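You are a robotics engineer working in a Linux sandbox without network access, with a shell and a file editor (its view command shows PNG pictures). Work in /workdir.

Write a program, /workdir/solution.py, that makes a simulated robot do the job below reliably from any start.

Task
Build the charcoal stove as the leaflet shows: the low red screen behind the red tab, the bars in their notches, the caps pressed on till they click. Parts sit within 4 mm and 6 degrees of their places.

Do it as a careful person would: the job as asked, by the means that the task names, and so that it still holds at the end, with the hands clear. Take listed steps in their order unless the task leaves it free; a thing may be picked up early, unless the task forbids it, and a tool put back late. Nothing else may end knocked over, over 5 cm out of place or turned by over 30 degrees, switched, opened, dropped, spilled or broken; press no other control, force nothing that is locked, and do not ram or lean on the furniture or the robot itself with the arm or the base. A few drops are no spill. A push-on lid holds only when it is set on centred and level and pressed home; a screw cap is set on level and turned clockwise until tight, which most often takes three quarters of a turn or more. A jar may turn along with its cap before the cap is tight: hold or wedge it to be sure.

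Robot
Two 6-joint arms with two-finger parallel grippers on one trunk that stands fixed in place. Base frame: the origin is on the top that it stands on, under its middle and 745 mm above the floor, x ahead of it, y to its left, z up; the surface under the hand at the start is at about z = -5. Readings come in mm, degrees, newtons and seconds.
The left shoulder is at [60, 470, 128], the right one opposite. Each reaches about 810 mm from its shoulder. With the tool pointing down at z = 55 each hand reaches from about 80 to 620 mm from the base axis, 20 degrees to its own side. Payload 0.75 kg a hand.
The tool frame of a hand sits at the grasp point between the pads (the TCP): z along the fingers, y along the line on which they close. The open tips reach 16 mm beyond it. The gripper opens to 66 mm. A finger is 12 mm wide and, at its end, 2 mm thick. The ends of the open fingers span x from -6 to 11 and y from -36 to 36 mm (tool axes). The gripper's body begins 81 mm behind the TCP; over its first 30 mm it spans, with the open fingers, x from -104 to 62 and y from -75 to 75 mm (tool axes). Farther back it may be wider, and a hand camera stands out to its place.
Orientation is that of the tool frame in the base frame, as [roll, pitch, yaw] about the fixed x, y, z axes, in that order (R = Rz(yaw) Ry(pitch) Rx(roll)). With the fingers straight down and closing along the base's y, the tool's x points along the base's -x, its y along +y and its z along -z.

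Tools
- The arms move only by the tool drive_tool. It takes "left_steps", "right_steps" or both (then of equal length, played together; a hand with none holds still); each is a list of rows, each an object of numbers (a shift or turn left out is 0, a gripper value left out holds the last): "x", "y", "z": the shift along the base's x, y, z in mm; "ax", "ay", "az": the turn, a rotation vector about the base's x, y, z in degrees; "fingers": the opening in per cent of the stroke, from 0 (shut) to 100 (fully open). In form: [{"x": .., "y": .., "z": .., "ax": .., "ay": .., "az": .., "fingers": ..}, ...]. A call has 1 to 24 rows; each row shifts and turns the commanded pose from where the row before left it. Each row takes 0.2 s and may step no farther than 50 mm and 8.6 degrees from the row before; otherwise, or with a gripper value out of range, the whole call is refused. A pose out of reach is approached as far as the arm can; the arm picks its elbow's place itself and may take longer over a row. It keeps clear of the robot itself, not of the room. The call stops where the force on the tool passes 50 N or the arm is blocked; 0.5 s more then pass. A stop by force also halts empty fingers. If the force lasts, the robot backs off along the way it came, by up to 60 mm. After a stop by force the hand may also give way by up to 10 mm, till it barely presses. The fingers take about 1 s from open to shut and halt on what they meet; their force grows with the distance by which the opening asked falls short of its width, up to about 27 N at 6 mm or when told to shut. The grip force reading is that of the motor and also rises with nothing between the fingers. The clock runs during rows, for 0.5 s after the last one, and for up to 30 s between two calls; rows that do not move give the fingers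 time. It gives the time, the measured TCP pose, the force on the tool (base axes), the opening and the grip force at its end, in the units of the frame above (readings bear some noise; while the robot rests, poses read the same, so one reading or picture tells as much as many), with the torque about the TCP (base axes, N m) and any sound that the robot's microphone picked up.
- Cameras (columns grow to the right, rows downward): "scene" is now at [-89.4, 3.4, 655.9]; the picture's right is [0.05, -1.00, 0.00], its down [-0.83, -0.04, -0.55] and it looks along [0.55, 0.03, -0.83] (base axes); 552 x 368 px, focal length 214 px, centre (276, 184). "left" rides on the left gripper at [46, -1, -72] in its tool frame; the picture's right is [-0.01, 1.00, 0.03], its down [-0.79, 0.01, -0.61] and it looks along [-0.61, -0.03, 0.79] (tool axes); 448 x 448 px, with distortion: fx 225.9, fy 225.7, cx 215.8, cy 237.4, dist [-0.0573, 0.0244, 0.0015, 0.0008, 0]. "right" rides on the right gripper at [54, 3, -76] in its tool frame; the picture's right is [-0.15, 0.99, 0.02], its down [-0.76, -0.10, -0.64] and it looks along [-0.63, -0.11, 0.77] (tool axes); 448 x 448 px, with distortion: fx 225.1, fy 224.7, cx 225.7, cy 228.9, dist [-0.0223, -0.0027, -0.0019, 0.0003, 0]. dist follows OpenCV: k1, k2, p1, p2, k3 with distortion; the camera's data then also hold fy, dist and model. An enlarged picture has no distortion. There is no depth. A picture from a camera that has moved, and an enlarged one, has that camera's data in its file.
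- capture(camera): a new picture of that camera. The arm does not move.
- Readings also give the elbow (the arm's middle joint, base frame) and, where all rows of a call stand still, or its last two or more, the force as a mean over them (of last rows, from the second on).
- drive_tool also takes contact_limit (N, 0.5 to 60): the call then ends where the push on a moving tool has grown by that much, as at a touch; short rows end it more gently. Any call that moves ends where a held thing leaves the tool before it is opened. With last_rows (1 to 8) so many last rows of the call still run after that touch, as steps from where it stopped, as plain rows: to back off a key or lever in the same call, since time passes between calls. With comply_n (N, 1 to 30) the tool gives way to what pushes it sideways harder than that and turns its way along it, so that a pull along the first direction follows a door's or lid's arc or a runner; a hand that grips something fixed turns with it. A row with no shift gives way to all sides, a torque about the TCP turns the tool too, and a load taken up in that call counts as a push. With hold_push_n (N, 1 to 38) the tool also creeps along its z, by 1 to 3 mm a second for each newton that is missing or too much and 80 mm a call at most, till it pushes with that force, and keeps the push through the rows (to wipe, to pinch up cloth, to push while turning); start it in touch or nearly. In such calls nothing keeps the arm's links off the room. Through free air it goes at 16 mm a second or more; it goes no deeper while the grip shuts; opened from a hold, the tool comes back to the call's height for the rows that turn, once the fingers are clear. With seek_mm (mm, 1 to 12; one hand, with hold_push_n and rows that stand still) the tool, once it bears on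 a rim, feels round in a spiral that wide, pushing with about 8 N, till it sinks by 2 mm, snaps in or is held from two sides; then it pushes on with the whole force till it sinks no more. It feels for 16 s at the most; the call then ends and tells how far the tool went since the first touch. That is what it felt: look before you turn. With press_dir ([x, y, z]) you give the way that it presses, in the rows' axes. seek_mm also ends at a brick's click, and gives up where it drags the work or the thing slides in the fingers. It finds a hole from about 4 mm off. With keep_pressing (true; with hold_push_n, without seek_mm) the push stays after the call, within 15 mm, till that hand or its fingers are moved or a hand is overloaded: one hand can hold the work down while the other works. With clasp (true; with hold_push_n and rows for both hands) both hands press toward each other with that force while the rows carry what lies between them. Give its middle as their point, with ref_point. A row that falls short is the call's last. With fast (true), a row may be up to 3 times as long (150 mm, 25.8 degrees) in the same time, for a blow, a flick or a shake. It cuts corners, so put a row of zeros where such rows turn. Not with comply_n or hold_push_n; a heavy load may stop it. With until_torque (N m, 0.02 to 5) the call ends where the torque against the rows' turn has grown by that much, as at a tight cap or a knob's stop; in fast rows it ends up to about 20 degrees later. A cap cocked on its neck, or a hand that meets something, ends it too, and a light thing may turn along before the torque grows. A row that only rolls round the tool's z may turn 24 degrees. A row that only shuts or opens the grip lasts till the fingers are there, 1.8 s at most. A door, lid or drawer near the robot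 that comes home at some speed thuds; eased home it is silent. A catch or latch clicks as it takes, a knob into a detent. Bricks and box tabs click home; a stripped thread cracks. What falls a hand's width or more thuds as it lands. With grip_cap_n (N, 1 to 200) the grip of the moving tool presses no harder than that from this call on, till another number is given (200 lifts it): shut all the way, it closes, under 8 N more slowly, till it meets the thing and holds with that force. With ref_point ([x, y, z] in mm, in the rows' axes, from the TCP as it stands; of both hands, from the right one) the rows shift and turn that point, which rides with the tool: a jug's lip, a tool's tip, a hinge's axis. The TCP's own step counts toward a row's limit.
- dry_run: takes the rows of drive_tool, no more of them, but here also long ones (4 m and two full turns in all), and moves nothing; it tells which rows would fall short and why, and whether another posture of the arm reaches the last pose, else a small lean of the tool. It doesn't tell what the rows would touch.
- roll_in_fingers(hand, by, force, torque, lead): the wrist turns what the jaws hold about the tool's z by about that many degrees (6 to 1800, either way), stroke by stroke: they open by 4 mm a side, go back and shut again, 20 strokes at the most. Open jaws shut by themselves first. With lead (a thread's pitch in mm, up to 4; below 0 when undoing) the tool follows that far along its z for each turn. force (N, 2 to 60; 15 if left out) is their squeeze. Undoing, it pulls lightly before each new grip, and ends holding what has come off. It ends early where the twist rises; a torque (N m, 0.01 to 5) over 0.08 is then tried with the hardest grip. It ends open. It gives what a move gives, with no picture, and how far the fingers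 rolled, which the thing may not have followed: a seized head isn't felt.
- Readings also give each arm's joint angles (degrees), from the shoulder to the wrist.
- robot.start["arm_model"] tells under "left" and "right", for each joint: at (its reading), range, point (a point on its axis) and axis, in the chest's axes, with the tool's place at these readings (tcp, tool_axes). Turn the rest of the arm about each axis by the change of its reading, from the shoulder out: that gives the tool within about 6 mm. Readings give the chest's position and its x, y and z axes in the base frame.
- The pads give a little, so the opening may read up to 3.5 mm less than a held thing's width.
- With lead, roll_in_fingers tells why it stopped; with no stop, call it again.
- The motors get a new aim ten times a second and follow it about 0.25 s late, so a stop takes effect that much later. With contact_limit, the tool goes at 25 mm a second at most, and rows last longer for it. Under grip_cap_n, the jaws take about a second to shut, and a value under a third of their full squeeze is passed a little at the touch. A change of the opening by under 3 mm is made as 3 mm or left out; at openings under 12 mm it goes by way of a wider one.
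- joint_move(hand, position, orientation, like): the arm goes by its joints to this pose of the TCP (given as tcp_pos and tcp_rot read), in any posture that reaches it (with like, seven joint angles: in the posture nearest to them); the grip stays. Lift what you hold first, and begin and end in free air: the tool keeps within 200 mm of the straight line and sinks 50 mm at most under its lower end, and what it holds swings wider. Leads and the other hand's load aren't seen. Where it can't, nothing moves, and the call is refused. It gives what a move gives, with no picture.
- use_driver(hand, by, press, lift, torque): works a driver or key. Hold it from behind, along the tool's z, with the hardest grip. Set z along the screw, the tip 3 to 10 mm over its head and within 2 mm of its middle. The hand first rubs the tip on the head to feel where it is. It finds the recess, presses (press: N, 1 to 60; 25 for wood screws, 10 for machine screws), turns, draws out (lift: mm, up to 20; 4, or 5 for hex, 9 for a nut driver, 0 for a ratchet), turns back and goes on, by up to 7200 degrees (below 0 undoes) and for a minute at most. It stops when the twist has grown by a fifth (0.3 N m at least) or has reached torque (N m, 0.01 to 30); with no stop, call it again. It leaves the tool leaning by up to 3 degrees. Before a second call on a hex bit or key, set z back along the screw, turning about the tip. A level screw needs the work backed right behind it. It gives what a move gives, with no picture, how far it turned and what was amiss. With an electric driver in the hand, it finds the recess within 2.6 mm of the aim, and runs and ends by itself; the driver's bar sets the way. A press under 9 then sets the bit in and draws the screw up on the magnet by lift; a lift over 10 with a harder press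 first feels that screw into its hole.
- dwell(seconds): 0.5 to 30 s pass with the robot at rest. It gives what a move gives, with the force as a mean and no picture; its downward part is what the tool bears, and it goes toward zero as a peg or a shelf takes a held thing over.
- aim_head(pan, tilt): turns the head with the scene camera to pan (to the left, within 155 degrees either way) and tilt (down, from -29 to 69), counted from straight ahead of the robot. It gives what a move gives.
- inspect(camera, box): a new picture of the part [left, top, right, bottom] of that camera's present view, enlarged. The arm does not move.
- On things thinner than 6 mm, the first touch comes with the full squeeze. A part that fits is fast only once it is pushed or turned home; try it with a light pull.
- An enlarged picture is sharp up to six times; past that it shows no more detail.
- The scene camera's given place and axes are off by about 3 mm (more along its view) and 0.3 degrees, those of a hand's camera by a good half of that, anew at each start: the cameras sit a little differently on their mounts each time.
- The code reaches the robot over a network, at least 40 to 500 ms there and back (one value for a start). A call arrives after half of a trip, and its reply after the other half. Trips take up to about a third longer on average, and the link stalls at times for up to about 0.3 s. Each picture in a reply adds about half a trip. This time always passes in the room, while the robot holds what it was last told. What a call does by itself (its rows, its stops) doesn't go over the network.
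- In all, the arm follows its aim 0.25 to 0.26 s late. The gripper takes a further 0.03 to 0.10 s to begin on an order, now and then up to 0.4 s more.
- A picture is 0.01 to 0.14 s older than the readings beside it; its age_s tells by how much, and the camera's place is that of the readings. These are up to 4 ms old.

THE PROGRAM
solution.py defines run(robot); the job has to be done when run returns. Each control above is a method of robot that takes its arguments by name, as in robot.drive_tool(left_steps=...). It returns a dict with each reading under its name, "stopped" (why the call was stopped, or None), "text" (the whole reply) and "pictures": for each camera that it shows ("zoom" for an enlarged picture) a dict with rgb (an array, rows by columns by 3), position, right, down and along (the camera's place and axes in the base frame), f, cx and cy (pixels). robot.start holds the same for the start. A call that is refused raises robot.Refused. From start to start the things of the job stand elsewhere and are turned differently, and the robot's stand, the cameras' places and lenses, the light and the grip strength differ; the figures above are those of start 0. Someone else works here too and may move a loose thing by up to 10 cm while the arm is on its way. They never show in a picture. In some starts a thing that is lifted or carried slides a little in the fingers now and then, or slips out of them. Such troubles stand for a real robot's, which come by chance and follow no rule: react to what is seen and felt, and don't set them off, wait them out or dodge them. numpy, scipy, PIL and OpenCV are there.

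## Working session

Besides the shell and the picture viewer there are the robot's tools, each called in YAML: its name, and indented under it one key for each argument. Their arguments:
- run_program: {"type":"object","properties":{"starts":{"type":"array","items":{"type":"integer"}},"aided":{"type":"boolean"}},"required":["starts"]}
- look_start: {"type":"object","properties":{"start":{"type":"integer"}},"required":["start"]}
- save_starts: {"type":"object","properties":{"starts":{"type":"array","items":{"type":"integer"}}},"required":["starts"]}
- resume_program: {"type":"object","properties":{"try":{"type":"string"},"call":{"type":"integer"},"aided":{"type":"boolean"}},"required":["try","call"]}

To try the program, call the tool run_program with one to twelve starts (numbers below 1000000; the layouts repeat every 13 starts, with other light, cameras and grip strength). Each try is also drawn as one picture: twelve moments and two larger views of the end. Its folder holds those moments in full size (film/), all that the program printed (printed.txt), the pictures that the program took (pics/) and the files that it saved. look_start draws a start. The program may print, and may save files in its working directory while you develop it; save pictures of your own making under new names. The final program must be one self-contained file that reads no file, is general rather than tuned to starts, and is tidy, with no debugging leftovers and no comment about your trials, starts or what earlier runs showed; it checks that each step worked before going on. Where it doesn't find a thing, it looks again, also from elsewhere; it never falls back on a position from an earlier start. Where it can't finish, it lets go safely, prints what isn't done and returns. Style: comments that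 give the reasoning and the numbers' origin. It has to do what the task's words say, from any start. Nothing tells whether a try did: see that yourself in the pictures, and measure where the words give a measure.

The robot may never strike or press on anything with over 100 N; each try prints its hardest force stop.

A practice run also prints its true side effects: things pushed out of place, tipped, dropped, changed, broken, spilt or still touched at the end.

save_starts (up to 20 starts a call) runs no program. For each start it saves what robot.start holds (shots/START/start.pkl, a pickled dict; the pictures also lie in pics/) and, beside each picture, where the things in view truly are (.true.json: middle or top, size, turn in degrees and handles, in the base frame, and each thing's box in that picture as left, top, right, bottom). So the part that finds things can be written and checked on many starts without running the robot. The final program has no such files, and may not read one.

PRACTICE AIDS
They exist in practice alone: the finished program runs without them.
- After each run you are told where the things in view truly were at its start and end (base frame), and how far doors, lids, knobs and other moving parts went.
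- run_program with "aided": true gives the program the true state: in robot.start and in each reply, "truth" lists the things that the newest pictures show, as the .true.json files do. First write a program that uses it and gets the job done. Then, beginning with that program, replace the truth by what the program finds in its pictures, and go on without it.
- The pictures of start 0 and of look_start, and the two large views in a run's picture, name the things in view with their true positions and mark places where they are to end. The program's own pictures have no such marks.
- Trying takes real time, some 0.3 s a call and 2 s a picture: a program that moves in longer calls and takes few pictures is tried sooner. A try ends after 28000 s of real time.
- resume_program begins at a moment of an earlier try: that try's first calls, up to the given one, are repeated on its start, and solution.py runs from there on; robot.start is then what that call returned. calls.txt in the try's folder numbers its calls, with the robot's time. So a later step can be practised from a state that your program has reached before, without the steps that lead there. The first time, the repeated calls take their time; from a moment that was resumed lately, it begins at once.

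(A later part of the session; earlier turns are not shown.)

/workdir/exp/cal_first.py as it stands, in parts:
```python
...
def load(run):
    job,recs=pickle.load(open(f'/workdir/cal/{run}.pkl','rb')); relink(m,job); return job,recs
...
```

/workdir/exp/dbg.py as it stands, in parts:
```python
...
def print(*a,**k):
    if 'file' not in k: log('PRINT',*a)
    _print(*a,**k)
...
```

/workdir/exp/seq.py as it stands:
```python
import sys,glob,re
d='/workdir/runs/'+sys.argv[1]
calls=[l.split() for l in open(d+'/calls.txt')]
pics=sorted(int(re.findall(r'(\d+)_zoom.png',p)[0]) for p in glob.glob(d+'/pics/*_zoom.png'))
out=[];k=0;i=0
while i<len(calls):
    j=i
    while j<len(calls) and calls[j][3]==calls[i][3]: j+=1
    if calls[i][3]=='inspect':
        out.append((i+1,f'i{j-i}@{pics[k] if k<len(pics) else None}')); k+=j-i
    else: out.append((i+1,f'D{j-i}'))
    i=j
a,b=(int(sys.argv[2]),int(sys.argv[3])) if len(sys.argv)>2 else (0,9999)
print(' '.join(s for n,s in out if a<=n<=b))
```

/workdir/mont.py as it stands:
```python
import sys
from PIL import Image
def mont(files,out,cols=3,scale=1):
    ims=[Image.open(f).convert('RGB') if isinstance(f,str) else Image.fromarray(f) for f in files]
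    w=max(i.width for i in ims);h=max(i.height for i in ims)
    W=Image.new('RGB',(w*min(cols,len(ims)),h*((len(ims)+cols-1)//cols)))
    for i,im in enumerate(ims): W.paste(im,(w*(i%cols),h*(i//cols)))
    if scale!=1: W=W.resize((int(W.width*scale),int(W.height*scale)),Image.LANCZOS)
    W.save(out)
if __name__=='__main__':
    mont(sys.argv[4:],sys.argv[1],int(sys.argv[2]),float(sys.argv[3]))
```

```bash
cd /workdir; n=$(grep -n "plan front right cap" runs/033_start118/log.txt | head -1 | cut -d: -f1); tail -n +$n runs/033_start118/log.txt | grep -v "fit#\|stock\|candidate" | cut -c1-175 | head -70; grep -h capheight runs/033_*/log.txt | sort -k3,3 | cut -d' ' -f3- | tr '\n' ';'
```

```text
[775] plan front right cap -> front right cap right [293. -307. 3.] 2 [0 0 8] -12 5.06 16 0.24
[777] mv l n=21 [17.7 168.4 199.9] err [-0.9 0. -0.] [-0.1 -1. -0.1] F [6. 1. 4.] w 14.5
[780] mv r n=21 [26.8 44.3 -305.1] err [0.5 2.8 0.6] [0.2 -0.3 0.4] F [1. 1. 5.] w 65.9
[781] seen [0. -0.4 0.1 -0. 0. -0.1] est-true [-167.6 -310.8 -130.3] yaw -40.1 tilt 0.0/0
[783] mv r n=3 [3.3 -1.4 -15.] err [1.9 -0.8 -1.] [-0.1 0.1 -0.4] F [0. 1. 5.] w 42.0
[784] mv r n=3 [2. 2.2 -18.6] err [0.7 1.2 0.1] [-0. 0. -0.2] F [1. 1. 5.] w 42.0
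[785] grip 25.2 26.36 28.0 [-1.2 0.8 0.1 0.2 -0.1 0.3]
[786] mv rT n=3 [-0. -0. 18.] err [-0. -0.1 -1.7] [0. 0.2 0.5] F [-0. 2. -8.] w 25.2
[787] mv r n=21 [-37.6 297.8 141.] err [-0.8 -0.6 0.6] [0.3 0. 0.2] F [1. 2. 3.] w 25.2
[790] inhand [-0. -0.1 0.1 -0.1 -0.1 0.] 0.98 misfit [-1.2 -0.3 29. -1.4 -0.3 29.] est-true [5.9 -204.6 27.8] yaw -37.0 tilt 0.3/0
[791] mv r n=2 [1.3 0.4 -12.9] err [-0.4 -1.6 0.8] [-0. -0.1 0.1] F [0. 2. 4.] w 25.2
[792] mv rT n=6 [0.5 1.6 -17.9] err [0.5 0.5 2.4] [0.2 -0.1 -0.3] F [-0. -0. 4.] w 25.2
[795] inhand [-0. 0. -0. 0. 0.2 -0.] 0.94 misfit [-0.1 0.1 1.2 0.1 0.1 1.7] est-true [7.4 -203.7 0.2] yaw -37.4 tilt 0.7/0
[796] mv rT n=1 [0.1 -0. -2.4] err [0.3 0.4 2.6] [0.2 0.1 -0.2] F [-5. -11. -2.] w 25.2
[797] mv rP4 n=1 [0.2 -0.5 -2.5] err [-0.2 0.5 2.5] [0.1 0.2 -0.2] F [-5. -10. 1.] w 25.2
[798] mv rP8 n=1 [0.1 -0.6 -2.4] err [-0.1 0.6 2.4] [0.1 0.3 -0.3] F [-2. -4. 7.] w 25.2
[799] mv rP2.0 n=1 [-0.2 -1.3 -2.6] err [0.2 1.3 2.6] [0.2 0.2 -0.3] F [-3. -4. 2.] w 25.2
[801] mv r n=4 [-3. -6.5 34.1] err [-0.1 -1.5 -2.1] [-0.2 0.1 -0.1] F [2. 2. -5.] w 42.2
[804] placed 0.98 [-0.1 0.3 1.4 0.1 0.3 1.5] None est-true [7.4 -203.5 0.2] yaw -36.5 tilt 0.1/0
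[804] thumb right (0, 0) 0.32
[805] mv r n=12 [2.9 7.4 4.2] err [-0.7 -1.3 1.9] [0.1 -0. 0.2] F [6. 13. 5.] w 42.2
[808] capheight False 1.46/0.95 1.31/0.94 1.44/0.91 1.45/0.93
[810] mv r n=3 [0.8 1.7 -15.4] err [0.4 0.5 -0.5] [0.1 0. -0.2] F [0. 1. 4.] w 14.3
[811] mv rT n=3 [-0.4 -0.5 -9.5] err [0.4 0.6 0.6] [-0. 0. 0.1] F [7. 14. 6.] w 14.3
[812] mv rP8 n=1 [-0.1 -1. -0.5] err [0.1 1. 0.5] [0. -0.1 0.1] F [6. 11. 10.] w 14.3
[813] mv rP13 n=1 [0.5 0.2 -0.7] err [-0.5 -0.2 0.7] [0. -0.1 0.1] F [4. 7. 9.] w 14.3
[814] mv rP18 n=1 [0.7 0.7 -0.6] err [-0.7 -0.7 0.6] [-0.1 -0.1 0.1] F [-1. -3. 9.] w 14.3
[815] TEXT ['heard: snap']
[815] mv rP23 n=1 [0.5 0.2 0.3] err [-0.5 -0.2 -0.3] [-0.1 -0.1 0.1] F [2. 5. 13.] w 14.3
[816] mv rP4.0 n=1 [0.5 -0.5 -0.3] err [-0.5 0.5 0.3] [0. -0.1 0.1] F [4. 9. 4.] w 14.3
[817] mv r n=3 [0. 0. 25.1] err [0.7 1. -0.1] [0.1 -0. 0.3] F [-6. -15. -6.] w 14.3
[819] mv r n=26 [3.5 -350.5 174.2] err [0.6 -0.8 0.4] [0.1 -0.2 0.4] F [6. -1. 4.] w 14.3
[840] time 1604.2 1662.08 172.89
[840] plan front low screen -> front low screen left [249. 91. 37.] 114 [0. 0. 39.] 0 5 18 1.83
[842] mv l n=25 [-9. -271. -263.9] err [-2. -2.8 1.8] [-0.7 -0.2 -0.] F [-1. -1. 7.] w 65.5
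[843] seen [0. 1.5 0.1 2.2 -0. -0.] est-true [-3.3 -3. 2.2] yaw -0.2 tilt 0.5/0
[845] mv l n=3 [-2.6 2.1 -16.5] err [3.3 1.4 -2.5] [0.5 -0.2 0.7] F [1. -2. 4.] w 20.4
[846] mv l n=3 [-3.5 -1.5 -17.5] err [0.9 -0.6 -1.7] [0.1 0.2 0.] F [-0. 2. 2.] w 20.4
[847] mv l n=4 [-0.9 0.6 1.7] err [1.3 -0.8 0.7] [-0. -0.1 0.] F [1. 0. 5.] w 20.4
[848] grip 1.5 2.03 27.9 [-0.9 0.9 -0.5 -0. -0. -0.]
[849] mv lT n=17 [0. -0. 130.] err [-0.8 1.4 -3.6] [0.3 0.1 0.] F [0. -3. -11.] w 1.5
[850] mv l n=2 [-0.7 0.1 -10.5] err [0.1 1.5 -2.9] [0.5 0.3 -0.] F [6. -13. -1.] w 1.5
[853] inhand [-1.2 -0.1 -3. -0.2 -0.5 -0.1] 0.73 misfit [0.1 3.1 115.1 -0.3 3.1 111.7] est-true [-2.9 -1.2 -0.9] yaw -0.1 tilt 1.2/1
[854] mv l n=1 [-0.1 -2.6 -6.1] err [-1.2 1. -4.6] [0.8 0.2 -0.1] F [6. -14. -2.] w 1.5
[855] TEXT ['heard: thud']
[855] mv l n=5 [1.2 -1. 4.6] err [1.9 1.4 1.4] [-0.1 0.1 0.3] F [0. -1. 2.] w 1.5
[856] mv l n=4 [-1.9 -1.4 -1.4] err [1.1 0.5 -0.] [-0.2 -0.1 0.1] F [1. -3. 1.] w 1.5
[857] mv lT n=7 [-1.1 -0.5 -19.] err [-0. -0. 0.5] [-0.4 -0.2 0.] F [1. -0. 2.] w 1.5
[860] inhand [0.1 0. 0.4 -0.1 0. 0.] 0.88 misfit [0. -0.4 88.4 0.1 -0.3 89.9] est-true [-2.7 -1.6 -0.2] yaw 0.0 tilt 0.4/1
[861] mv lT n=6 [0. 0.2 -28.] err [0.4 -0.8 1.5] [-0.1 -0. -0.2] F [0. -1. 0.] w 1.5
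[864] inhand [-0.4 0. -0.2 0. 0. 0.] 0.91 misfit [0.6 -0.5 62. 0.1 -0.6 62.6] est-true [-3.4 -0.8 -1.] yaw -0.2 tilt 0.1/0
[865] mv lT n=6 [-0.3 0.5 -28.] err [-0.1 -0.1 2.3] [-0.3 -0.1 -0.1] F [1. -0. 3.] w 1.5
[868] inhand [0. -0. 0.1 -0. 0. -0.] 0.88 misfit [0.4 -0.2 36.2 -0. -0.3 37.2] est-true [-3.6 -0.5 -0.6] yaw -0.1 tilt 0.3/1
[869] mv lT n=6 [-0.1 0.2 -28.] err [0.4 -0.4 1.7] [-0.3 -0.2 0.1] F [0. -2. 2.] w 1.5
[872] inhand [0. 0. 0.2 0. -0. -0.] 0.86 misfit [0.1 -0.4 10. 0.3 -0.4 10.8] est-true [-3.6 -0.7 -0.8] yaw 0.1 tilt 0.2/1
[873] mv lT n=3 [-0.1 0.3 -11.4] err [-0.2 -1.2 2.6] [-0.2 -0.2 0.1] F [0. -0. 4.] w 1.5
[874] mv lP4 n=1 [-0.1 1.5 -1.5] err [0.1 -1.5 1.5] [-0.4 -0.2 0.1] F [-3. 7. 5.] w 1.5
[875] mv lP2.0 n=1 [-0. 1.5 -1.5] err [0. -1.5 1.5] [-0.3 -0.2 0.1] F [-3. 7. 2.] w 1.5
[877] mv l n=4 [-0.3 0.4 38.3] err [1.2 -1.2 2.] [-0.2 -0.3 -0.1] F [0. -1. -6.] w 19.5
[880] placed 0.92 [0.1 -1.3 0.7 0.3 -1.2 0.5] None est-true [-2.6 -0.5 -0.6] yaw 0.1 tilt 0.3/0
[882] mv l n=26 [12.1 273. 261.9] err [-2.9 -0.8 1.6] [-0.4 -0.9 -0.5] F [3. 4. 5.] w 19.5
[903] time 1690.8 1771.59 181.81
[906] hunted post [273.6 -190.2 13.2] [-0.1 1. -0.] est-true [-2.9 -0.6 -1.] yaw -27.8 tilt 90.2/90
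[909] hunted cap [263.3 -69.5 13.3] [-0.1 1. 0.] est-true [-198.4 -64.9 -127.6] yaw -35.1 tilt 88.9/0
[911] mv l n=26 [-23.2 -334.6 -185.3] err [1.6 -3.3 2.1] [-0.7 -0.8 0.1] F [-2. 10. -3.] w 65.9
[915] hunted cap [263.2 -69.8 13.4] [-0.1 1. -0.] est-true [-198.4 -65.3 -127.7] yaw -4.6 tilt 90.5/0
[917] mv l n=26 [25.1 339.2 181.7] err [-2.9 -0.4 0.8] [-0.1 -0.5 -0.5] F [4. -1. 2.] w 65.9
[918] PRINT Not done: front right post, front right cap
False 1.55/0.96 1.45/0.78 1.57/0.68 1.44/0.78;False 1.25/0.91 1.21/0.89 1.25/0.70 1.22/0.90;False 1.29/0.93 1.39/0.91 1.39/0.76 1.39/0.90;False 1.24/0.96 1.35/0.91 1.30/0.89 1.35/0.91;False 1.24/0.93 1.07/0.91 1.19/0.89 1.05/0.91;False 1.27/0.95 1.20/0.89 1.21/0.88 1.22/0.89;False 1.36/0.93 1.23/0.87 1.38/0.87 1.26/0.88;False 1.16/0.96 1.17/0.89 1.24/0.85 1.23/0.90;False 1.33/0.95 1.14/0.81 1.15/0.72 1.14/0.82;False 1.30/0.95 1.11/0.83 1.14/0.66 1.08/0.83;False 1.41/0.91 1.23/0.84 1.29/0.83 1.33/0.86;False 1.19/0.95 1.19/0.82 0.98/0.81 1.19/0.82;False 1.30/0.95 1.22/0.83 1.28/0.83 1.22/0.83;False 1.50/0.98 1.44/0.88 1.47/0.83 0.00/0.00;False 1.36/0.94 1.39/0.80 1.40/0.79 1.40/0.82;False 1.27/0.95 0.49/0.76 1.09/0.77 0.58/0.76;False 1.30/0.95 1.18/0.88 1.27/0.76 1.17/0.87;False 1.50/0.94 1.26/0.88 1.18/0.92 1.25/0.88;False 1.22/0.97 0.91/0.86 1.11/0.76 1.00/0.87;False 1.42/0.96 1.26/0.89 1.37/0.84 1.26/0.88;False 1.32/0.92 1.42/0.79 1.47/0.74 1.43/0.80;False 1.52/0.96 1.60/0.86 1.49/0.86 1.59/0.86;False 1.44/0.97 1.43/0.89 1.20/0.87 1.47/0.90;False 1.62/0.95 1.63/0.79 1.59/0.78 1.59/0.81;False 1.66/0.97 1.34/0.91 1.19/0.91 1.45/0.89;False 1.52/0.96 1.49/0.92 1.49/0.87 1.51/0.93;False 1.38/0.95 1.51/0.92 1.29/0.89 1.39/0.91;False 1.35/0.94 1.29/0.90 1.31/0.87 1.34/0.90;False 1.37/0.97 1.32/0.93 1.32/0.88 1.39/0.90;False 1.68/0.95 1.69/0.89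 1.41/0.86 1.72/0.88;False 1.21/0.97 1.20/0.94 1.30/0.91 1.22/0.94;False 1.68/0.97 1.61/0.90 1.52/0.91 1.68/0.91;False 1.57/0.94 1.38/0.89 1.24/0.84 1.41/0.88;False 1.32/0.94 1.45/0.92 1.43/0.89 1.46/0.92;False 1.21/0.99 1.08/0.96 1.19/0.91 1.22/0.95;False 1.46/0.95 1.31/0.94 1.44/0.91 1.45/0.93;False 1.63/0.96 1.70/0.87 1.74/0.88 1.76/0.89;False 1.28/0.97 1.15/0.88 0.95/0.89 1.21/0.88;False 1.43/0.97 1.36/0.93 1.20/0.93 1.40/0.93;False 1.73/0.99 1.54/0.82 1.27/0.84 1.46/0.85;False 1.44/0.98 1.30/0.93 1.23/0.93 1.34/0.93;False 1.37/0.96 1.44/0.94 1.56/0.91 1.60/0.94;False 1.84/0.95 1.76/0.93 1.21/0.89 1.47/0.89;True 0.07/0.94 0.13/0.84 0.18/0.82 0.10/0.84;True 0.33/0.97 0.28/0.84 0.27/0.80 0.28/0.84;True 0.53/0.96 0.38/0.88 0.44/0.83 0.38/0.87;True 0.60/0.96 0.54/0.93 0.74/0.92 0.66/0.93;True 1.55/0.98 1.45/0.80 1.55/0.80 1.59/0.82;
```

```bash
cd /workdir; grep -n "^\[840\]" runs/033_start118/log.txt | cut -c1-170; f=$(grep -l "capheight True 1.55" runs/033_*/log.txt); echo $f; grep -n "capheight True 1.55" -B22 -A14 $f | grep -v fit# | cut -c1-160
```

```text
791:[840] time 1604.2 1662.08 172.89
792:[840] stock post [457.7 1.4 10.4] 699 0.87 0.0 est-true [-3. -1.2 -1.8] yaw -0.7 tilt 0.4/0
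793:[840] stock post [447.1 205. 10.6] 454 0.83 0.0 est-true [-3. -1.1 -1.5] yaw 0.2 tilt 0.8/0
794:[840] stock post [255.3 -8.7 10.4] 1085 0.95 0.0 est-true [-2.7 -0.7 -1.7] yaw -0.2 tilt 0.0/0
795:[840] stock post [244.9 194.2 10.6] 1099 0.95 0.0 est-true [-2.9 -1.2 -1.5] yaw -0.1 tilt 0.4/0
796:[840] stock cap [255.4 -8.7 133.3] 436 0.84 0.0 est-true [7.4 -203.7 -0.1] yaw -36.1 tilt 0.1/0
797:[840] stock cap [447. 204.8 133.4] 239 0.84 0.0 est-true [-3.9 -1.2 -0.] yaw 42.1 tilt 0.4/0
798:[840] stock cap [458.4 2.2 133.] 396 0.79 0.0 est-true [-2.6 -0.8 -0.4] yaw -36.8 tilt 0.2/0
799:[840] stock cap [245.1 193.6 133.5] 445 0.83 0.0 est-true [-2.9 -1.4 0.1] yaw 42.8 tilt 0.3/0
800:[840] stock bar [301.3 95.4 119.7] 1719 0.94 0.0 est-true [-2.7 -1.6 -1.2] yaw 0.0 tilt 0.1/0
801:[840] stock bar [352. 98.4 119.6] 1693 0.87 0.0 est-true [-3. -0.6 -1.3] yaw -0.1 tilt 0.2/0
802:[840] stock bar [402.8 100. 119.7] 1664 0.93 0.0 est-true [-3.2 -1. -1.2] yaw -0.1 tilt 0.2/0
803:[840] stock low screen [249.1 90.9 36.8] 912 0.75 0.88 est-true [-3.8 -3. 2.1] yaw -0.1 tilt 2.6/0
804:[840] stock notched screen [356.4 -4.1 33.7] 1075 0.83 0.0 est-true [-3.5 -0.9 -1.1] yaw -0.2 tilt 0.2/0
805:[840] stock notched screen [346.5 199.8 34.] 1118 0.86 0.0 est-true [-3.5 -1.3 -0.9] yaw 0.1 tilt 0.2/0
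806:[840] stock tall screen [452.6 103.4 33.8] 830 0.79 0.0 est-true [-3.2 -1.8 -1.] yaw -0.0 tilt 0.3/0
807:[840] stock grate [348.3 140.8 10.9] 2340 0.84 0.0 est-true [-2.7 -1.2 -0.8] yaw -0.1 tilt 0.1/0
808:[840] stock grate [352.6 56.1 10.7] 2649 0.85 0.0 est-true [-2.4 -0.9 -1.] yaw 0.1 tilt 0.1/0
809:[840] plan front low screen -> front low screen left [249. 91. 37.] 114 [0. 0. 39.] 0 5 18 1.83
runs/033_start123/log.txt
767-[759] mv r n=5 [1.2 0.8 3.6] err [-1. -0.7 -6.7] [-0.4 0.2 0.2] F [-1. -3. -2.] w 25.7
768-[760] mv r n=5 [0.9 0.7 6.7] err [-0.2 -1.1 2.7] [0.1 -0. -0.] F [6. 15. 3.] w 25.7
769-[761] mv rT n=7 [0.2 1.1 -19.9] err [0.3 1.5 2.2] [0.4 -0.1 -0.1] F [4. 8. 9.] w 25.7
772-[764] inhand [0. 0. -0.1 0.1 -0.2 -0.] 0.89 misfit [0.1 0.2 1.2 0. 0.2 1.7] est-true [-205.3 20.8 1.6] yaw 6.9 tilt 0.4/0
773-[765] mv rT n=1 [-0.1 -0. -2.4] err [0.1 0.5 2.7] [0.4 0.1 0.2] F [-6. -14. -1.] w 25.7
774-[766] mv rP4 n=1 [0.1 -0.7 -2.6] err [-0.1 0.7 2.6] [0.4 -0. -0.2] F [-3. -6. 4.] w 25.7
775-[767] mv rP8 n=1 [0.1 -0.6 -2.3] err [-0.1 0.6 2.3] [0.2 -0.1 -0.1] F [-4. -10. 5.] w 25.7
776-[768] mv rP2.0 n=1 [0.1 -1.1 -2.7] err [-0.1 1.1 2.7] [0.4 -0.1 -0.1] F [1. 1. 4.] w 25.7
777-[769] TEXT ['heard: snap']
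778-[770] mv r n=4 [-3.9 -12.7 33.1] err [0.6 0.8 0.1] [-0.1 0.1 0.] F [0. 2. -4.] w 42.7
780-[773] placed 0.99 [-0.2 -1.3 1.6 -0.3 -1.4 1.9] snap est-true [-205.6 19.3 1.9] yaw 8.1 tilt 0.3/0
781-[773] thumb left (0, 0) 0.01
782-[775] mv r n=25 [-3.2 -420.4 175.] err [-1.2 -3.8 4.4] [-0.4 -0.5 0.5] F [5. -1. 3.] w 42.7
783-[778] mv l n=24 [-18.2 -296.2 -209.7] err [1.4 0.4 1.5] [-0.1 0.4 -0.] F [-4. 10. -4.] w 66.0
789:[781] capheight True 1.55/0.98 1.45/0.80 1.55/0.80 1.59/0.82
791-[783] mv l n=2 [-2.6 -0.3 -13.6] err [0. 0.8 0.4] [0.1 -0.2 -0.2] F [0. -2. 3.] w 13.7
792-[784] mv lT n=3 [-0. -0.8 -10.4] err [0.5 -0.1 1.2] [0. -0.1 -0.2] F [1. -3. 7.] w 13.7
793-[785] mv lP8 n=1 [-0.9 -0.2 -1.2] err [0.9 0.2 1.2] [-0.2 -0.1 -0.1] F [3. -6. 16.] w 13.7
794-[786] mv lP13 n=1 [-0.8 -0.4 -1.3] err [0.8 0.4 1.3] [-0.3 -0. -0.] F [-0. 0. 16.] w 13.7
795-[787] mv lP18 n=1 [-1. -0.2 -1.3] err [1. 0.2 1.3] [-0.3 -0. -0.] F [0. -3. 22.] w 13.7
796-[788] mv lP23 n=1 [-1.1 -0.1 -1.3] err [1.1 0.1 1.3] [-0.3 -0. -0.] F [2. -3. 26.] w 13.7
797-[789] mv lP4.0 n=1 [-1. -0.2 -1.2] err [1. 0.2 1.2] [-0.3 -0. -0.] F [1. -4. 13.] w 13.7
798-[790] mv l n=3 [0. -0. 25.] err [0.4 0.4 -0.6] [-0.1 -0.1 -0.2] F [1. -1. -6.] w 13.7
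799-[792] mv l n=24 [17.2 297.3 206.7] err [-0.1 -2.8 -0.7] [0. 0.1 0.] F [6. 1. 4.] w 13.7
800-[813] time 1393.6 1490.9 158.01
801-[813] stock post [262.3 66.4 10.6] 1049 0.88 0.0 est-true [-1.6 -5.3 0.2] yaw -0.2 tilt 0.3/0
802-[813] stock post [289.6 269.5 10.7] 936 0.92 0.0 est-true [-0.4 -6.5 0.3] yaw -0.2 tilt 0.0/0
803-[813] stock post [465.3 39.1 10.7] 768 0.79 0.0 est-true [-2.5 -8.2 0.3] yaw -0.8 tilt 0.3/0
```

```bash
cd /workdir && python3 exp/seq.py 033_start123 750 815; grep -n "^\[813\].*cap" runs/033_start123/log.txt | cut -c1-150; grep -n "TEXT\|plan.*cap\|capheight\|placed" runs/033_start123/log.txt | tail -22 | cut -c1-150
```

```text
i3@810 D5 i3@819 D6 i3@828 D5 i3@836 D12 i20@851
805:[813] stock cap [493. 242.4 134.] 227 0.82 0.0 est-true [-0. -8.6 0.7] yaw 30.9 tilt 0.1/0
806:[813] stock cap [289.4 269.6 134.1] 449 0.91 0.0 est-true [-0.6 -6.4 0.8] yaw 30.7 tilt 0.1/0
807:[813] stock cap [262.5 66.5 135.] 427 0.93 0.0 est-true [-205.5 19.6 1.7] yaw 7.8 tilt 0.2/0
808:[813] stock cap [465.6 38.9 134.] 389 0.91 0.0 est-true [-2.4 -8.1 0.7] yaw -32.8 tilt 0.3/0
570:[552] placed 0.89 [1.3 0.7 1.1 0.3 0.8 0.2] None est-true [-0.8 -7. 1.6] yaw -0.3 tilt 1.0/0
591:[575] placed 0.87 [1.4 0.1 0.9 0.7 0.1 -0.] None est-true [-0.3 -7. 1.4] yaw -0.4 tilt 2.4/0
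592:[575] plan back left cap -> way station right [347. -103. 3.] 2 [0 0 8] -12 5.06 16 0.45
610:[600] placed 0.98 [-0.2 0.6 -0.6 -0.5 0.5 -0.5] None est-true [-1.3 -5.4 0.2] yaw 28.4 tilt 0.4/0
611:[600] plan back left cap -> back left cap left [120. 61. -7.] 0 [0 0 8] 0 6.2 16 0.04
627:[620] TEXT ['heard: snap']
632:[626] placed 0.95 [0.6 0.3 0.1 0.7 -0. 0.1] snap est-true [-0.9 -7.6 0.7] yaw 30.5 tilt 0.2/0
640:[630] capheight True 0.07/0.94 0.13/0.84 0.18/0.82 0.10/0.84
650:[639] plan back right cap -> back right cap left [345. -54. 3.] 2 [0 0 8] -30 3.7 16 5.42
672:[658] TEXT ['heard: snap']
677:[664] placed 0.91 [-0.4 0. 0.4 -0.3 0.3 0.6] snap est-true [-2.6 -7.4 0.8] yaw -33.3 tilt 0.4/0
685:[668] capheight True 0.53/0.96 0.38/0.88 0.44/0.83 0.38/0.87
695:[677] plan front left cap -> way station right [330. -144. 3.] 2 [0 0 8] -12 5.06 16 0.46
713:[703] placed 0.99 [0.2 -1. -0.6 0. -1.1 -0.5] None est-true [-1.9 -6.1 0.2] yaw 27.3 tilt 0.2/0
714:[703] plan front left cap -> front left cap left [120. 59. -7.] 0 [0 0 8] 0 6.2 16 0.04
729:[722] TEXT ['heard: snap']
734:[728] placed 0.98 [0. -0.2 0.6 -0.1 0.1 0.6] snap est-true [-0.5 -6.6 0.8] yaw 31.2 tilt 0.1/0
742:[732] capheight True 0.60/0.96 0.54/0.93 0.74/0.92 0.66/0.93
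752:[741] plan front right cap -> front right cap right [299. -210. 3.] 2 [0 0 8] -22 4.26 16 1.45
777:[769] TEXT ['heard: snap']
780:[773] placed 0.99 [-0.2 -1.3 1.6 -0.3 -1.4 1.9] snap est-true [-205.6 19.3 1.9] yaw 8.1 tilt 0.3/0
789:[781] capheight True 1.55/0.98 1.45/0.80 1.55/0.80 1.59/0.82
```

```bash
cd /workdir && P=runs/033_start123/pics; python3 exp/seq.py 033_start123 720 735;  python3 mont.py /tmp/a.png 3 1 $P/82[89]_zoom.png $P/830_zoom.png $P/83[6-8]_zoom.png; sed -n 765,766p runs/033_start123/log.txt | cut -c1-150; python3 - <<'EOF'
import pickle
h=open('/workdir/runs/033_start123/record.pkl','rb'); n=0
while True:
    try: name,k,r=pickle.load(h)
    except EOFError: break
    if n in (767,768,769,770): print(n,r['right_tcp_pos'],r['right_force'],r['right_grip_width'],r['text'].split('\n')[-1])
    if n in (762,763,764,771,772,773,779,780,781) or n>792:
        t=[x for x in r.get('truth',[]) if 'cap' in x.get('name','') or 'post' in x.get('name','')]
        t=[(x['name'],x.get('middle')) for x in t if abs(x['middle'][0]-264)<9 and abs(x['middle'][1]-72)<9]
        if t: print(n,t)
    n+=1
EOF
```

```text
D6 i3@782 D1 i3@786 D14
[757] mv r n=2 [2.6 0.1 -10.3] err [-2.8 -1.2 -0.3] [-0.1 0.1 0.2] F [0. 1. 3.] w 25.7
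[758] mv r n=4 [2.8 1.2 0.3] err [-1.2 -0.8 -3.6] [-0. 0.2 0.2] F [2. 4. 4.] w 25.7Traceback (most recent call last):
  File "<stdin>", line 9, in <module>
KeyError: 'middle'
```

View /tmp/a.png

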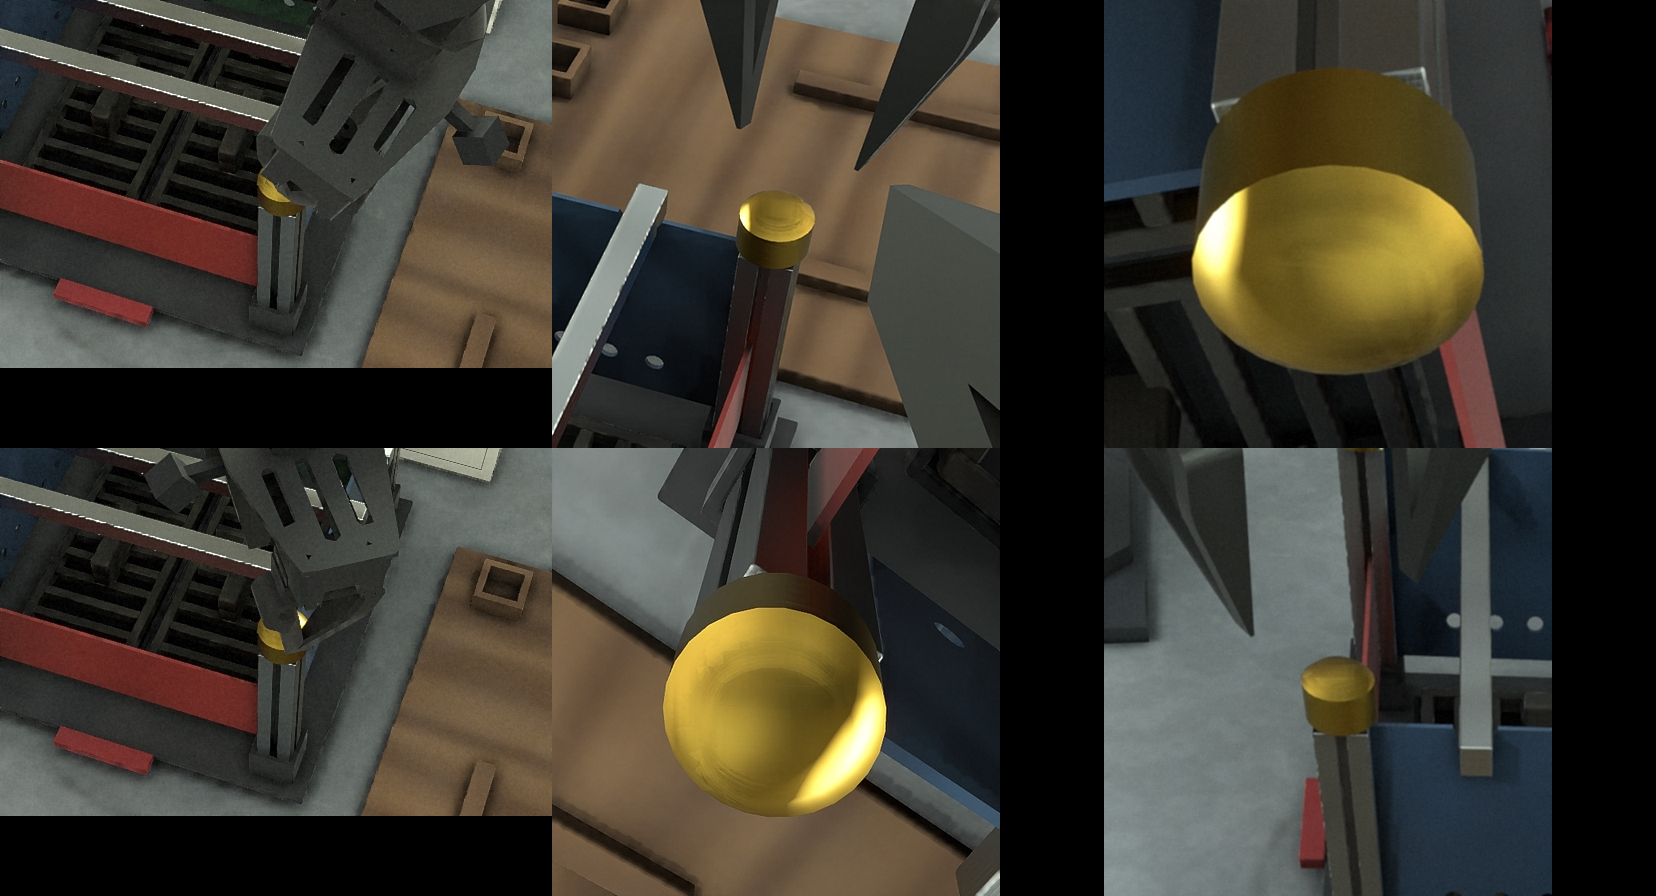

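```bash
cd /workdir && grep -l "pop" runs/*/log.txt; for f in $(grep -l "pop" runs/*/log.txt); do grep -n "pop" -B12 -A30 $f | grep -v "fit#\|stock\|candid" | cut -c1-150 | head -48; done; python3 - <<'EOF'
import pickle
h=open('/workdir/runs/033_start123/record.pkl','rb'); n=0
while True:
    try: name,k,r=pickle.load(h)
    except EOFError: break
    if n in (765,766,767,768,769,770): print(n,r['time_s'],r['right_tcp_pos'],r['right_force'],r['right_grip_width'],r['text'].split('\n')[-1])
    if n in range(783,791): print(n,r['time_s'],r['left_tcp_pos'],r['left_force'],r['left_grip_width'],r['text'].split('\n')[-1])
    n+=1
EOF
```

```text
runs/026_start40/log.txt
runs/027_start51/log.txt
655-[735] mv l n=6 [-0.6 -0.2 19.4] err [-2.3 0.1 -3.3] [0.1 -0.2 -0.] F [-10. 8. -5.] w 24.2
656-[736] mv l n=2 [2.3 -0.1 -8.7] err [-1.9 -0.6 -2.6] [0.1 -0. -0.1] F [1. -2. 3.] w 24.2
657-[737] mv l n=5 [1.9 0.6 2.6] err [0. 0.9 -1.4] [0. 0.2 -0.1] F [1. -2. 3.] w 24.2
658-[738] mv lT n=6 [-0. -0.9 -15.7] err [0.5 0.2 1.7] [-0.2 -0.1 -0.1] F [0. 0. 6.] w 24.2
661-[741] inhand [0. 0. -0. -0. -0. -0.] [0.1 0.1 0.3 0.3 0.3 1.] misfit [0.7 0.1 0.8 0.7 0.2 0.7] est-true [-0. 1.4 -0.8] yaw -31.0 tilt 0.3/0
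662-[742] mv lT n=1 [-0.7 -0.2 -1.7] err [0.7 0.2 1.7] [-0.2 -0.2 -0.1] F [0. -1. 6.] w 24.2
663-[743] mv lP8 n=1 [-0.8 0.2 -1.4] err [0.8 -0.2 1.4] [-0.1 -0.4 -0.1] F [0. -0. 12.] w 24.2
664-[744] mv lP13 n=1 [-0.5 -0. -1.1] err [0.5 0. 1.1] [-0.2 -0.6 -0.2] F [1. -1. 18.] w 24.2
665-[745] TEXT ['heard: snap']
666-[745] mv lP18 n=1 [0.2 0.1 -0.2] err [-0.2 -0.1 0.2] [-0.1 -0.4 -0.2] F [0. -1. 20.] w 24.2
667:[746] TEXT ['heard: pop']
668-[746] mv lP0 n=1 [0.2 0.1 -0.4] err [-0.2 -0.1 0.4] [-0. -0.3 -0.2] F [-7. 5. 2.] w 24.2
669-[747] TEXT ['heard: snap']
670-[748] mv l n=3 [0.1 -0.2 35.3] err [0.5 0.2 -2.1] [0.2 0.2 0.1] F [-3. 1. -5.] w 42.2
672-[751] placed 0.96 [0.3 -0.1 -0.4 0.3 -0.4 -0.5] True est-true [-0.5 0.9 -0.9] yaw -30.5 tilt 0.3/0
673-[751] plan back right cap -> back right cap right [299. -193. 3.] 2 [0 0 8] -30 3.61
674-[752] mv l n=21 [-181.9 147.9 206.1] err [-1.1 -1. -0.3] [-0.2 -0.1 0.2] F [6. -0. 3.] w 42.2
675-[755] mv r n=24 [20.5 183.5 -315.2] err [3.7 -1.3 2.6] [0.7 -0.5 0.2] F [0. 2. 5.] w 65.4
677-[756] seen [0.3 0.5 0.2 0. -0.1 -0.3] est-true [0.3 1.8 -1.2] yaw -38.3 tilt 0.1/0
678-[758] mv r n=3 [2.7 -2.9 -16.2] err [0.1 0. -0.3] [0.2 -0.1 0.1] F [0. 2. 4.] w 42.5
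679-[759] mv r n=3 [7.5 -6.5 -17.] err [-0. 0.8 -0.3] [0.2 -0. 0.3] F [-0. 1. 5.] w 42.5
680-[760] grip 25.1 26.36 33.6 [0.4 0.6 0.3 -0.3 -0. -0.1]
681-[761] mv rT n=3 [0. 0. 18.] err [0.3 0.8 -0.5] [0.2 -0.1 0.1] F [0. 0. -8.] w 25.1
682-[762] TEXT ['heard: thud']
683-[762] INJECT cap 7 [366. -78.8 151.7]
684-[765] mv r n=4 [-12.4 1.9 35.1] err [2.7 -0.4 -2.6] [-0.3 0.3 -0.1] F [1. 1. -5.] w 42.2
685-[765] PRINT Setback: injected drop
686-[767] mv r n=25 [-94.9 -284.1 165.2] err [-0.6 0.9 0.6] [0.2 0.3 0.8] F [4. -3. 5.] w 42.2
687-[788] time 1220.0 1397.11 139.69
980-[1033] mv lT n=6 [0.5 1.1 -16.8] err [0.3 0. 1.6] [-0.2 0.1 0.1] F [-1. -0. 5.] w 22.4
983-[1036] inhand [-0. 0. 0.1 0.1 -0.1 0.] 0.93 misfit [-0. 0.4 0.6 -0. 0.3 0.8] est-true [1.6 4. -1.] yaw -41.6 tilt 0.3/0
984-[1037] mv lT n=1 [-0.1 -0.4 -1.7] err [0.4 -0.1 1.7] [-0.2 0.1 -0.2] F [-0. -1. 8.] w 22.4
985-[1038] mv lP8 n=1 [-0.2 0.5 -1.5] err [0.2 -0.5 1.5] [-0.1 -0.3 -0.1] F [0. 0. 13.] w 22.4
986-[1039] mv lP13 n=1 [-0.2 0.4 -1.5] err [0.2 -0.4 1.5] [-0.1 -0.3 -0.1] F [-2. 1. 16.] w 22.4
987-[1040] mv lP18 n=1 [-0.1 0.3 -1.4] err [0.1 -0.3 1.4] [-0.2 -0.4 -0.1] F [-2. 3. 18.] w 22.4
988-[1041] mv lP23 n=1 [-0.1 0.3 -1.3] err [0.1 -0.3 1.3] [-0.2 -0.4 -0.] F [-1. 1. 22.] w 22.4
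989-[1042] mv lP28 n=1 [0.5 0.1 -1.2] err [-0.5 -0.1 1.2] [-0.1 -0.3 -0.] F [-4. 4. 23.] w 22.4
990-[1043] TEXT ['heard: snap']
991-[1043] mv lP33 n=1 [0.6 0.2 -0.8] err [-0.6 -0.2 0.8] [-0.1 -0.3 -0.] F [2. -2. 30.] w 22.4
992:[1044] TEXT ['heard: pop']
993-[1044] mv lP0 n=1 [0.5 0.6 -1.5] err [-0.5 -0.6 1.5] [-0.1 -0.3 -0.4] F [-4. 5. 5.] w 22.4
994-[1045] TEXT ['heard: snap']
995-[1046] mv l n=3 [-0.1 0.1 34.8] err [0.9 -1.1 0.3] [-0.4 -0.4 -0.1] F [0. -0. -6.] w 40.3
997-[1049] placed 0.98 [0.4 -0.1 0.7 0.4 -0. 0.7] True est-true [2. 3.5 -1.] yaw -40.8 tilt 0.2/0
998-[1049] plan front right cap -> front right cap right [385. -123. 9.] 2 [0 0 8] -12 0.79
999-[1051] mv l n=19 [-46.6 166.8 203.6] err [2.3 0.7 6.] [0.2 -0.5 0.5] F [5. -1. 1.] w 40.3
1000-[1054] mv r n=21 [92.6 229.1 -318.4] err [-0.2 -2.1 -0.8] [-0.1 -0. 0.7] F [-6. -8. -0.] w 66.1
1002-[1055] seen [-0.3 -0.2 0.3 -0.2 0. -0.] est-true [4.4 3.6 -0.1] yaw 16.0 tilt 0.1/0
1003-[1057] mv r n=3 [4.1 5.4 -13.] err [-0.5 -0.9 -0.6] [0.1 0.1 0.2] F [0. 0. 4.] w 40.0
1004-[1058] mv r n=3 [3.7 3.6 -19.] err [-0.1 -0.3 0.] [-0.2 0.2 0.2] F [-5. -7. 1.] w 40.0
1005-[1059] grip 23.2 24.43 25.9 [0.2 0.1 -0.1 -0.1 0.2 -0.1]
1006-[1060] mv rT n=3 [-0. -0. 16.] err [-1.3 0.1 -3.2] [-0.2 0.6 -0.] F [-1. 1. -7.] w 23.2
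1007-[1061] INJECT cap 4 [346.3 -48.3 142.4]
1008-[1064] mv r n=3 [-3.6 -5.5 33.7] err [1.4 0.9 -5.5] [-0.3 0.2 -0.1] F [-0. -0. -7.] w 40.0
1009-[1064] PRINT Setback: injected drop
1010-[1066] mv r n=22 [-61.2 -305.2 190.3] err [1.5 -0.2 2.4] [-1.1 0.4 0.3] F [7. -0. 4.] w 40.0
1011-[1087] time 1591.4 2152.68 230.3
765 1336.6 [264.8, 62.8, 153.8] [-6.3, -14.0, -0.8] 25.7 head pan, tilt: [12.0, 58.0]
766 1338.3 [264.6, 63.0, 153.6] [-2.8, -6.0, 4.4] 25.7 head pan, tilt: [12.0, 58.0]
767 1340.0 [264.6, 62.9, 153.3] [-3.5, -10.5, 4.7] 25.7 head pan, tilt: [12.0, 58.0]
768 1341.8 [264.6, 63.4, 153.7] [0.6, 0.8, 4.0] 25.7 head pan, tilt: [12.0, 58.0]
769 1343.1 [264.9, 63.3, 153.7] [-0.7, -1.3, 1.4] 42.7 heard: snap
770 1344.8 [261.2, 51.5, 187.1] [0.2, 2.3, -4.2] 42.7 head pan, tilt: [12.0, 58.0]
783 1370.9 [270.0, 68.7, 170.9] [0.4, -1.5, 3.3] 13.7 head pan, tilt: [12.0, 58.0]
784 1372.5 [270.5, 67.9, 161.7] [1.3, -2.6, 6.7] 13.7 head pan, tilt: [12.0, 58.0]
785 1374.2 [270.7, 68.2, 161.6] [2.7, -6.1, 16.3] 13.7 head pan, tilt: [12.0, 58.0]
786 1375.9 [270.6, 68.4, 161.7] [-0.3, 0.3, 16.2] 13.7 head pan, tilt: [12.0, 58.0]
787 1377.6 [270.8, 68.2, 161.7] [0.3, -2.8, 21.9] 13.7 head pan, tilt: [12.0, 58.0]
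788 1379.3 [270.9, 68.1, 161.7] [1.9, -2.9, 26.4] 13.7 head pan, tilt: [12.0, 58.0]
789 1381.1 [270.8, 68.2, 161.6] [0.9, -4.4, 13.3] 13.7 head pan, tilt: [12.0, 58.0]
790 1382.6 [271.1, 68.4, 186.1] [1.2, -1.3, -5.6] 13.7 head pan, tilt: [12.0, 58.0]
```

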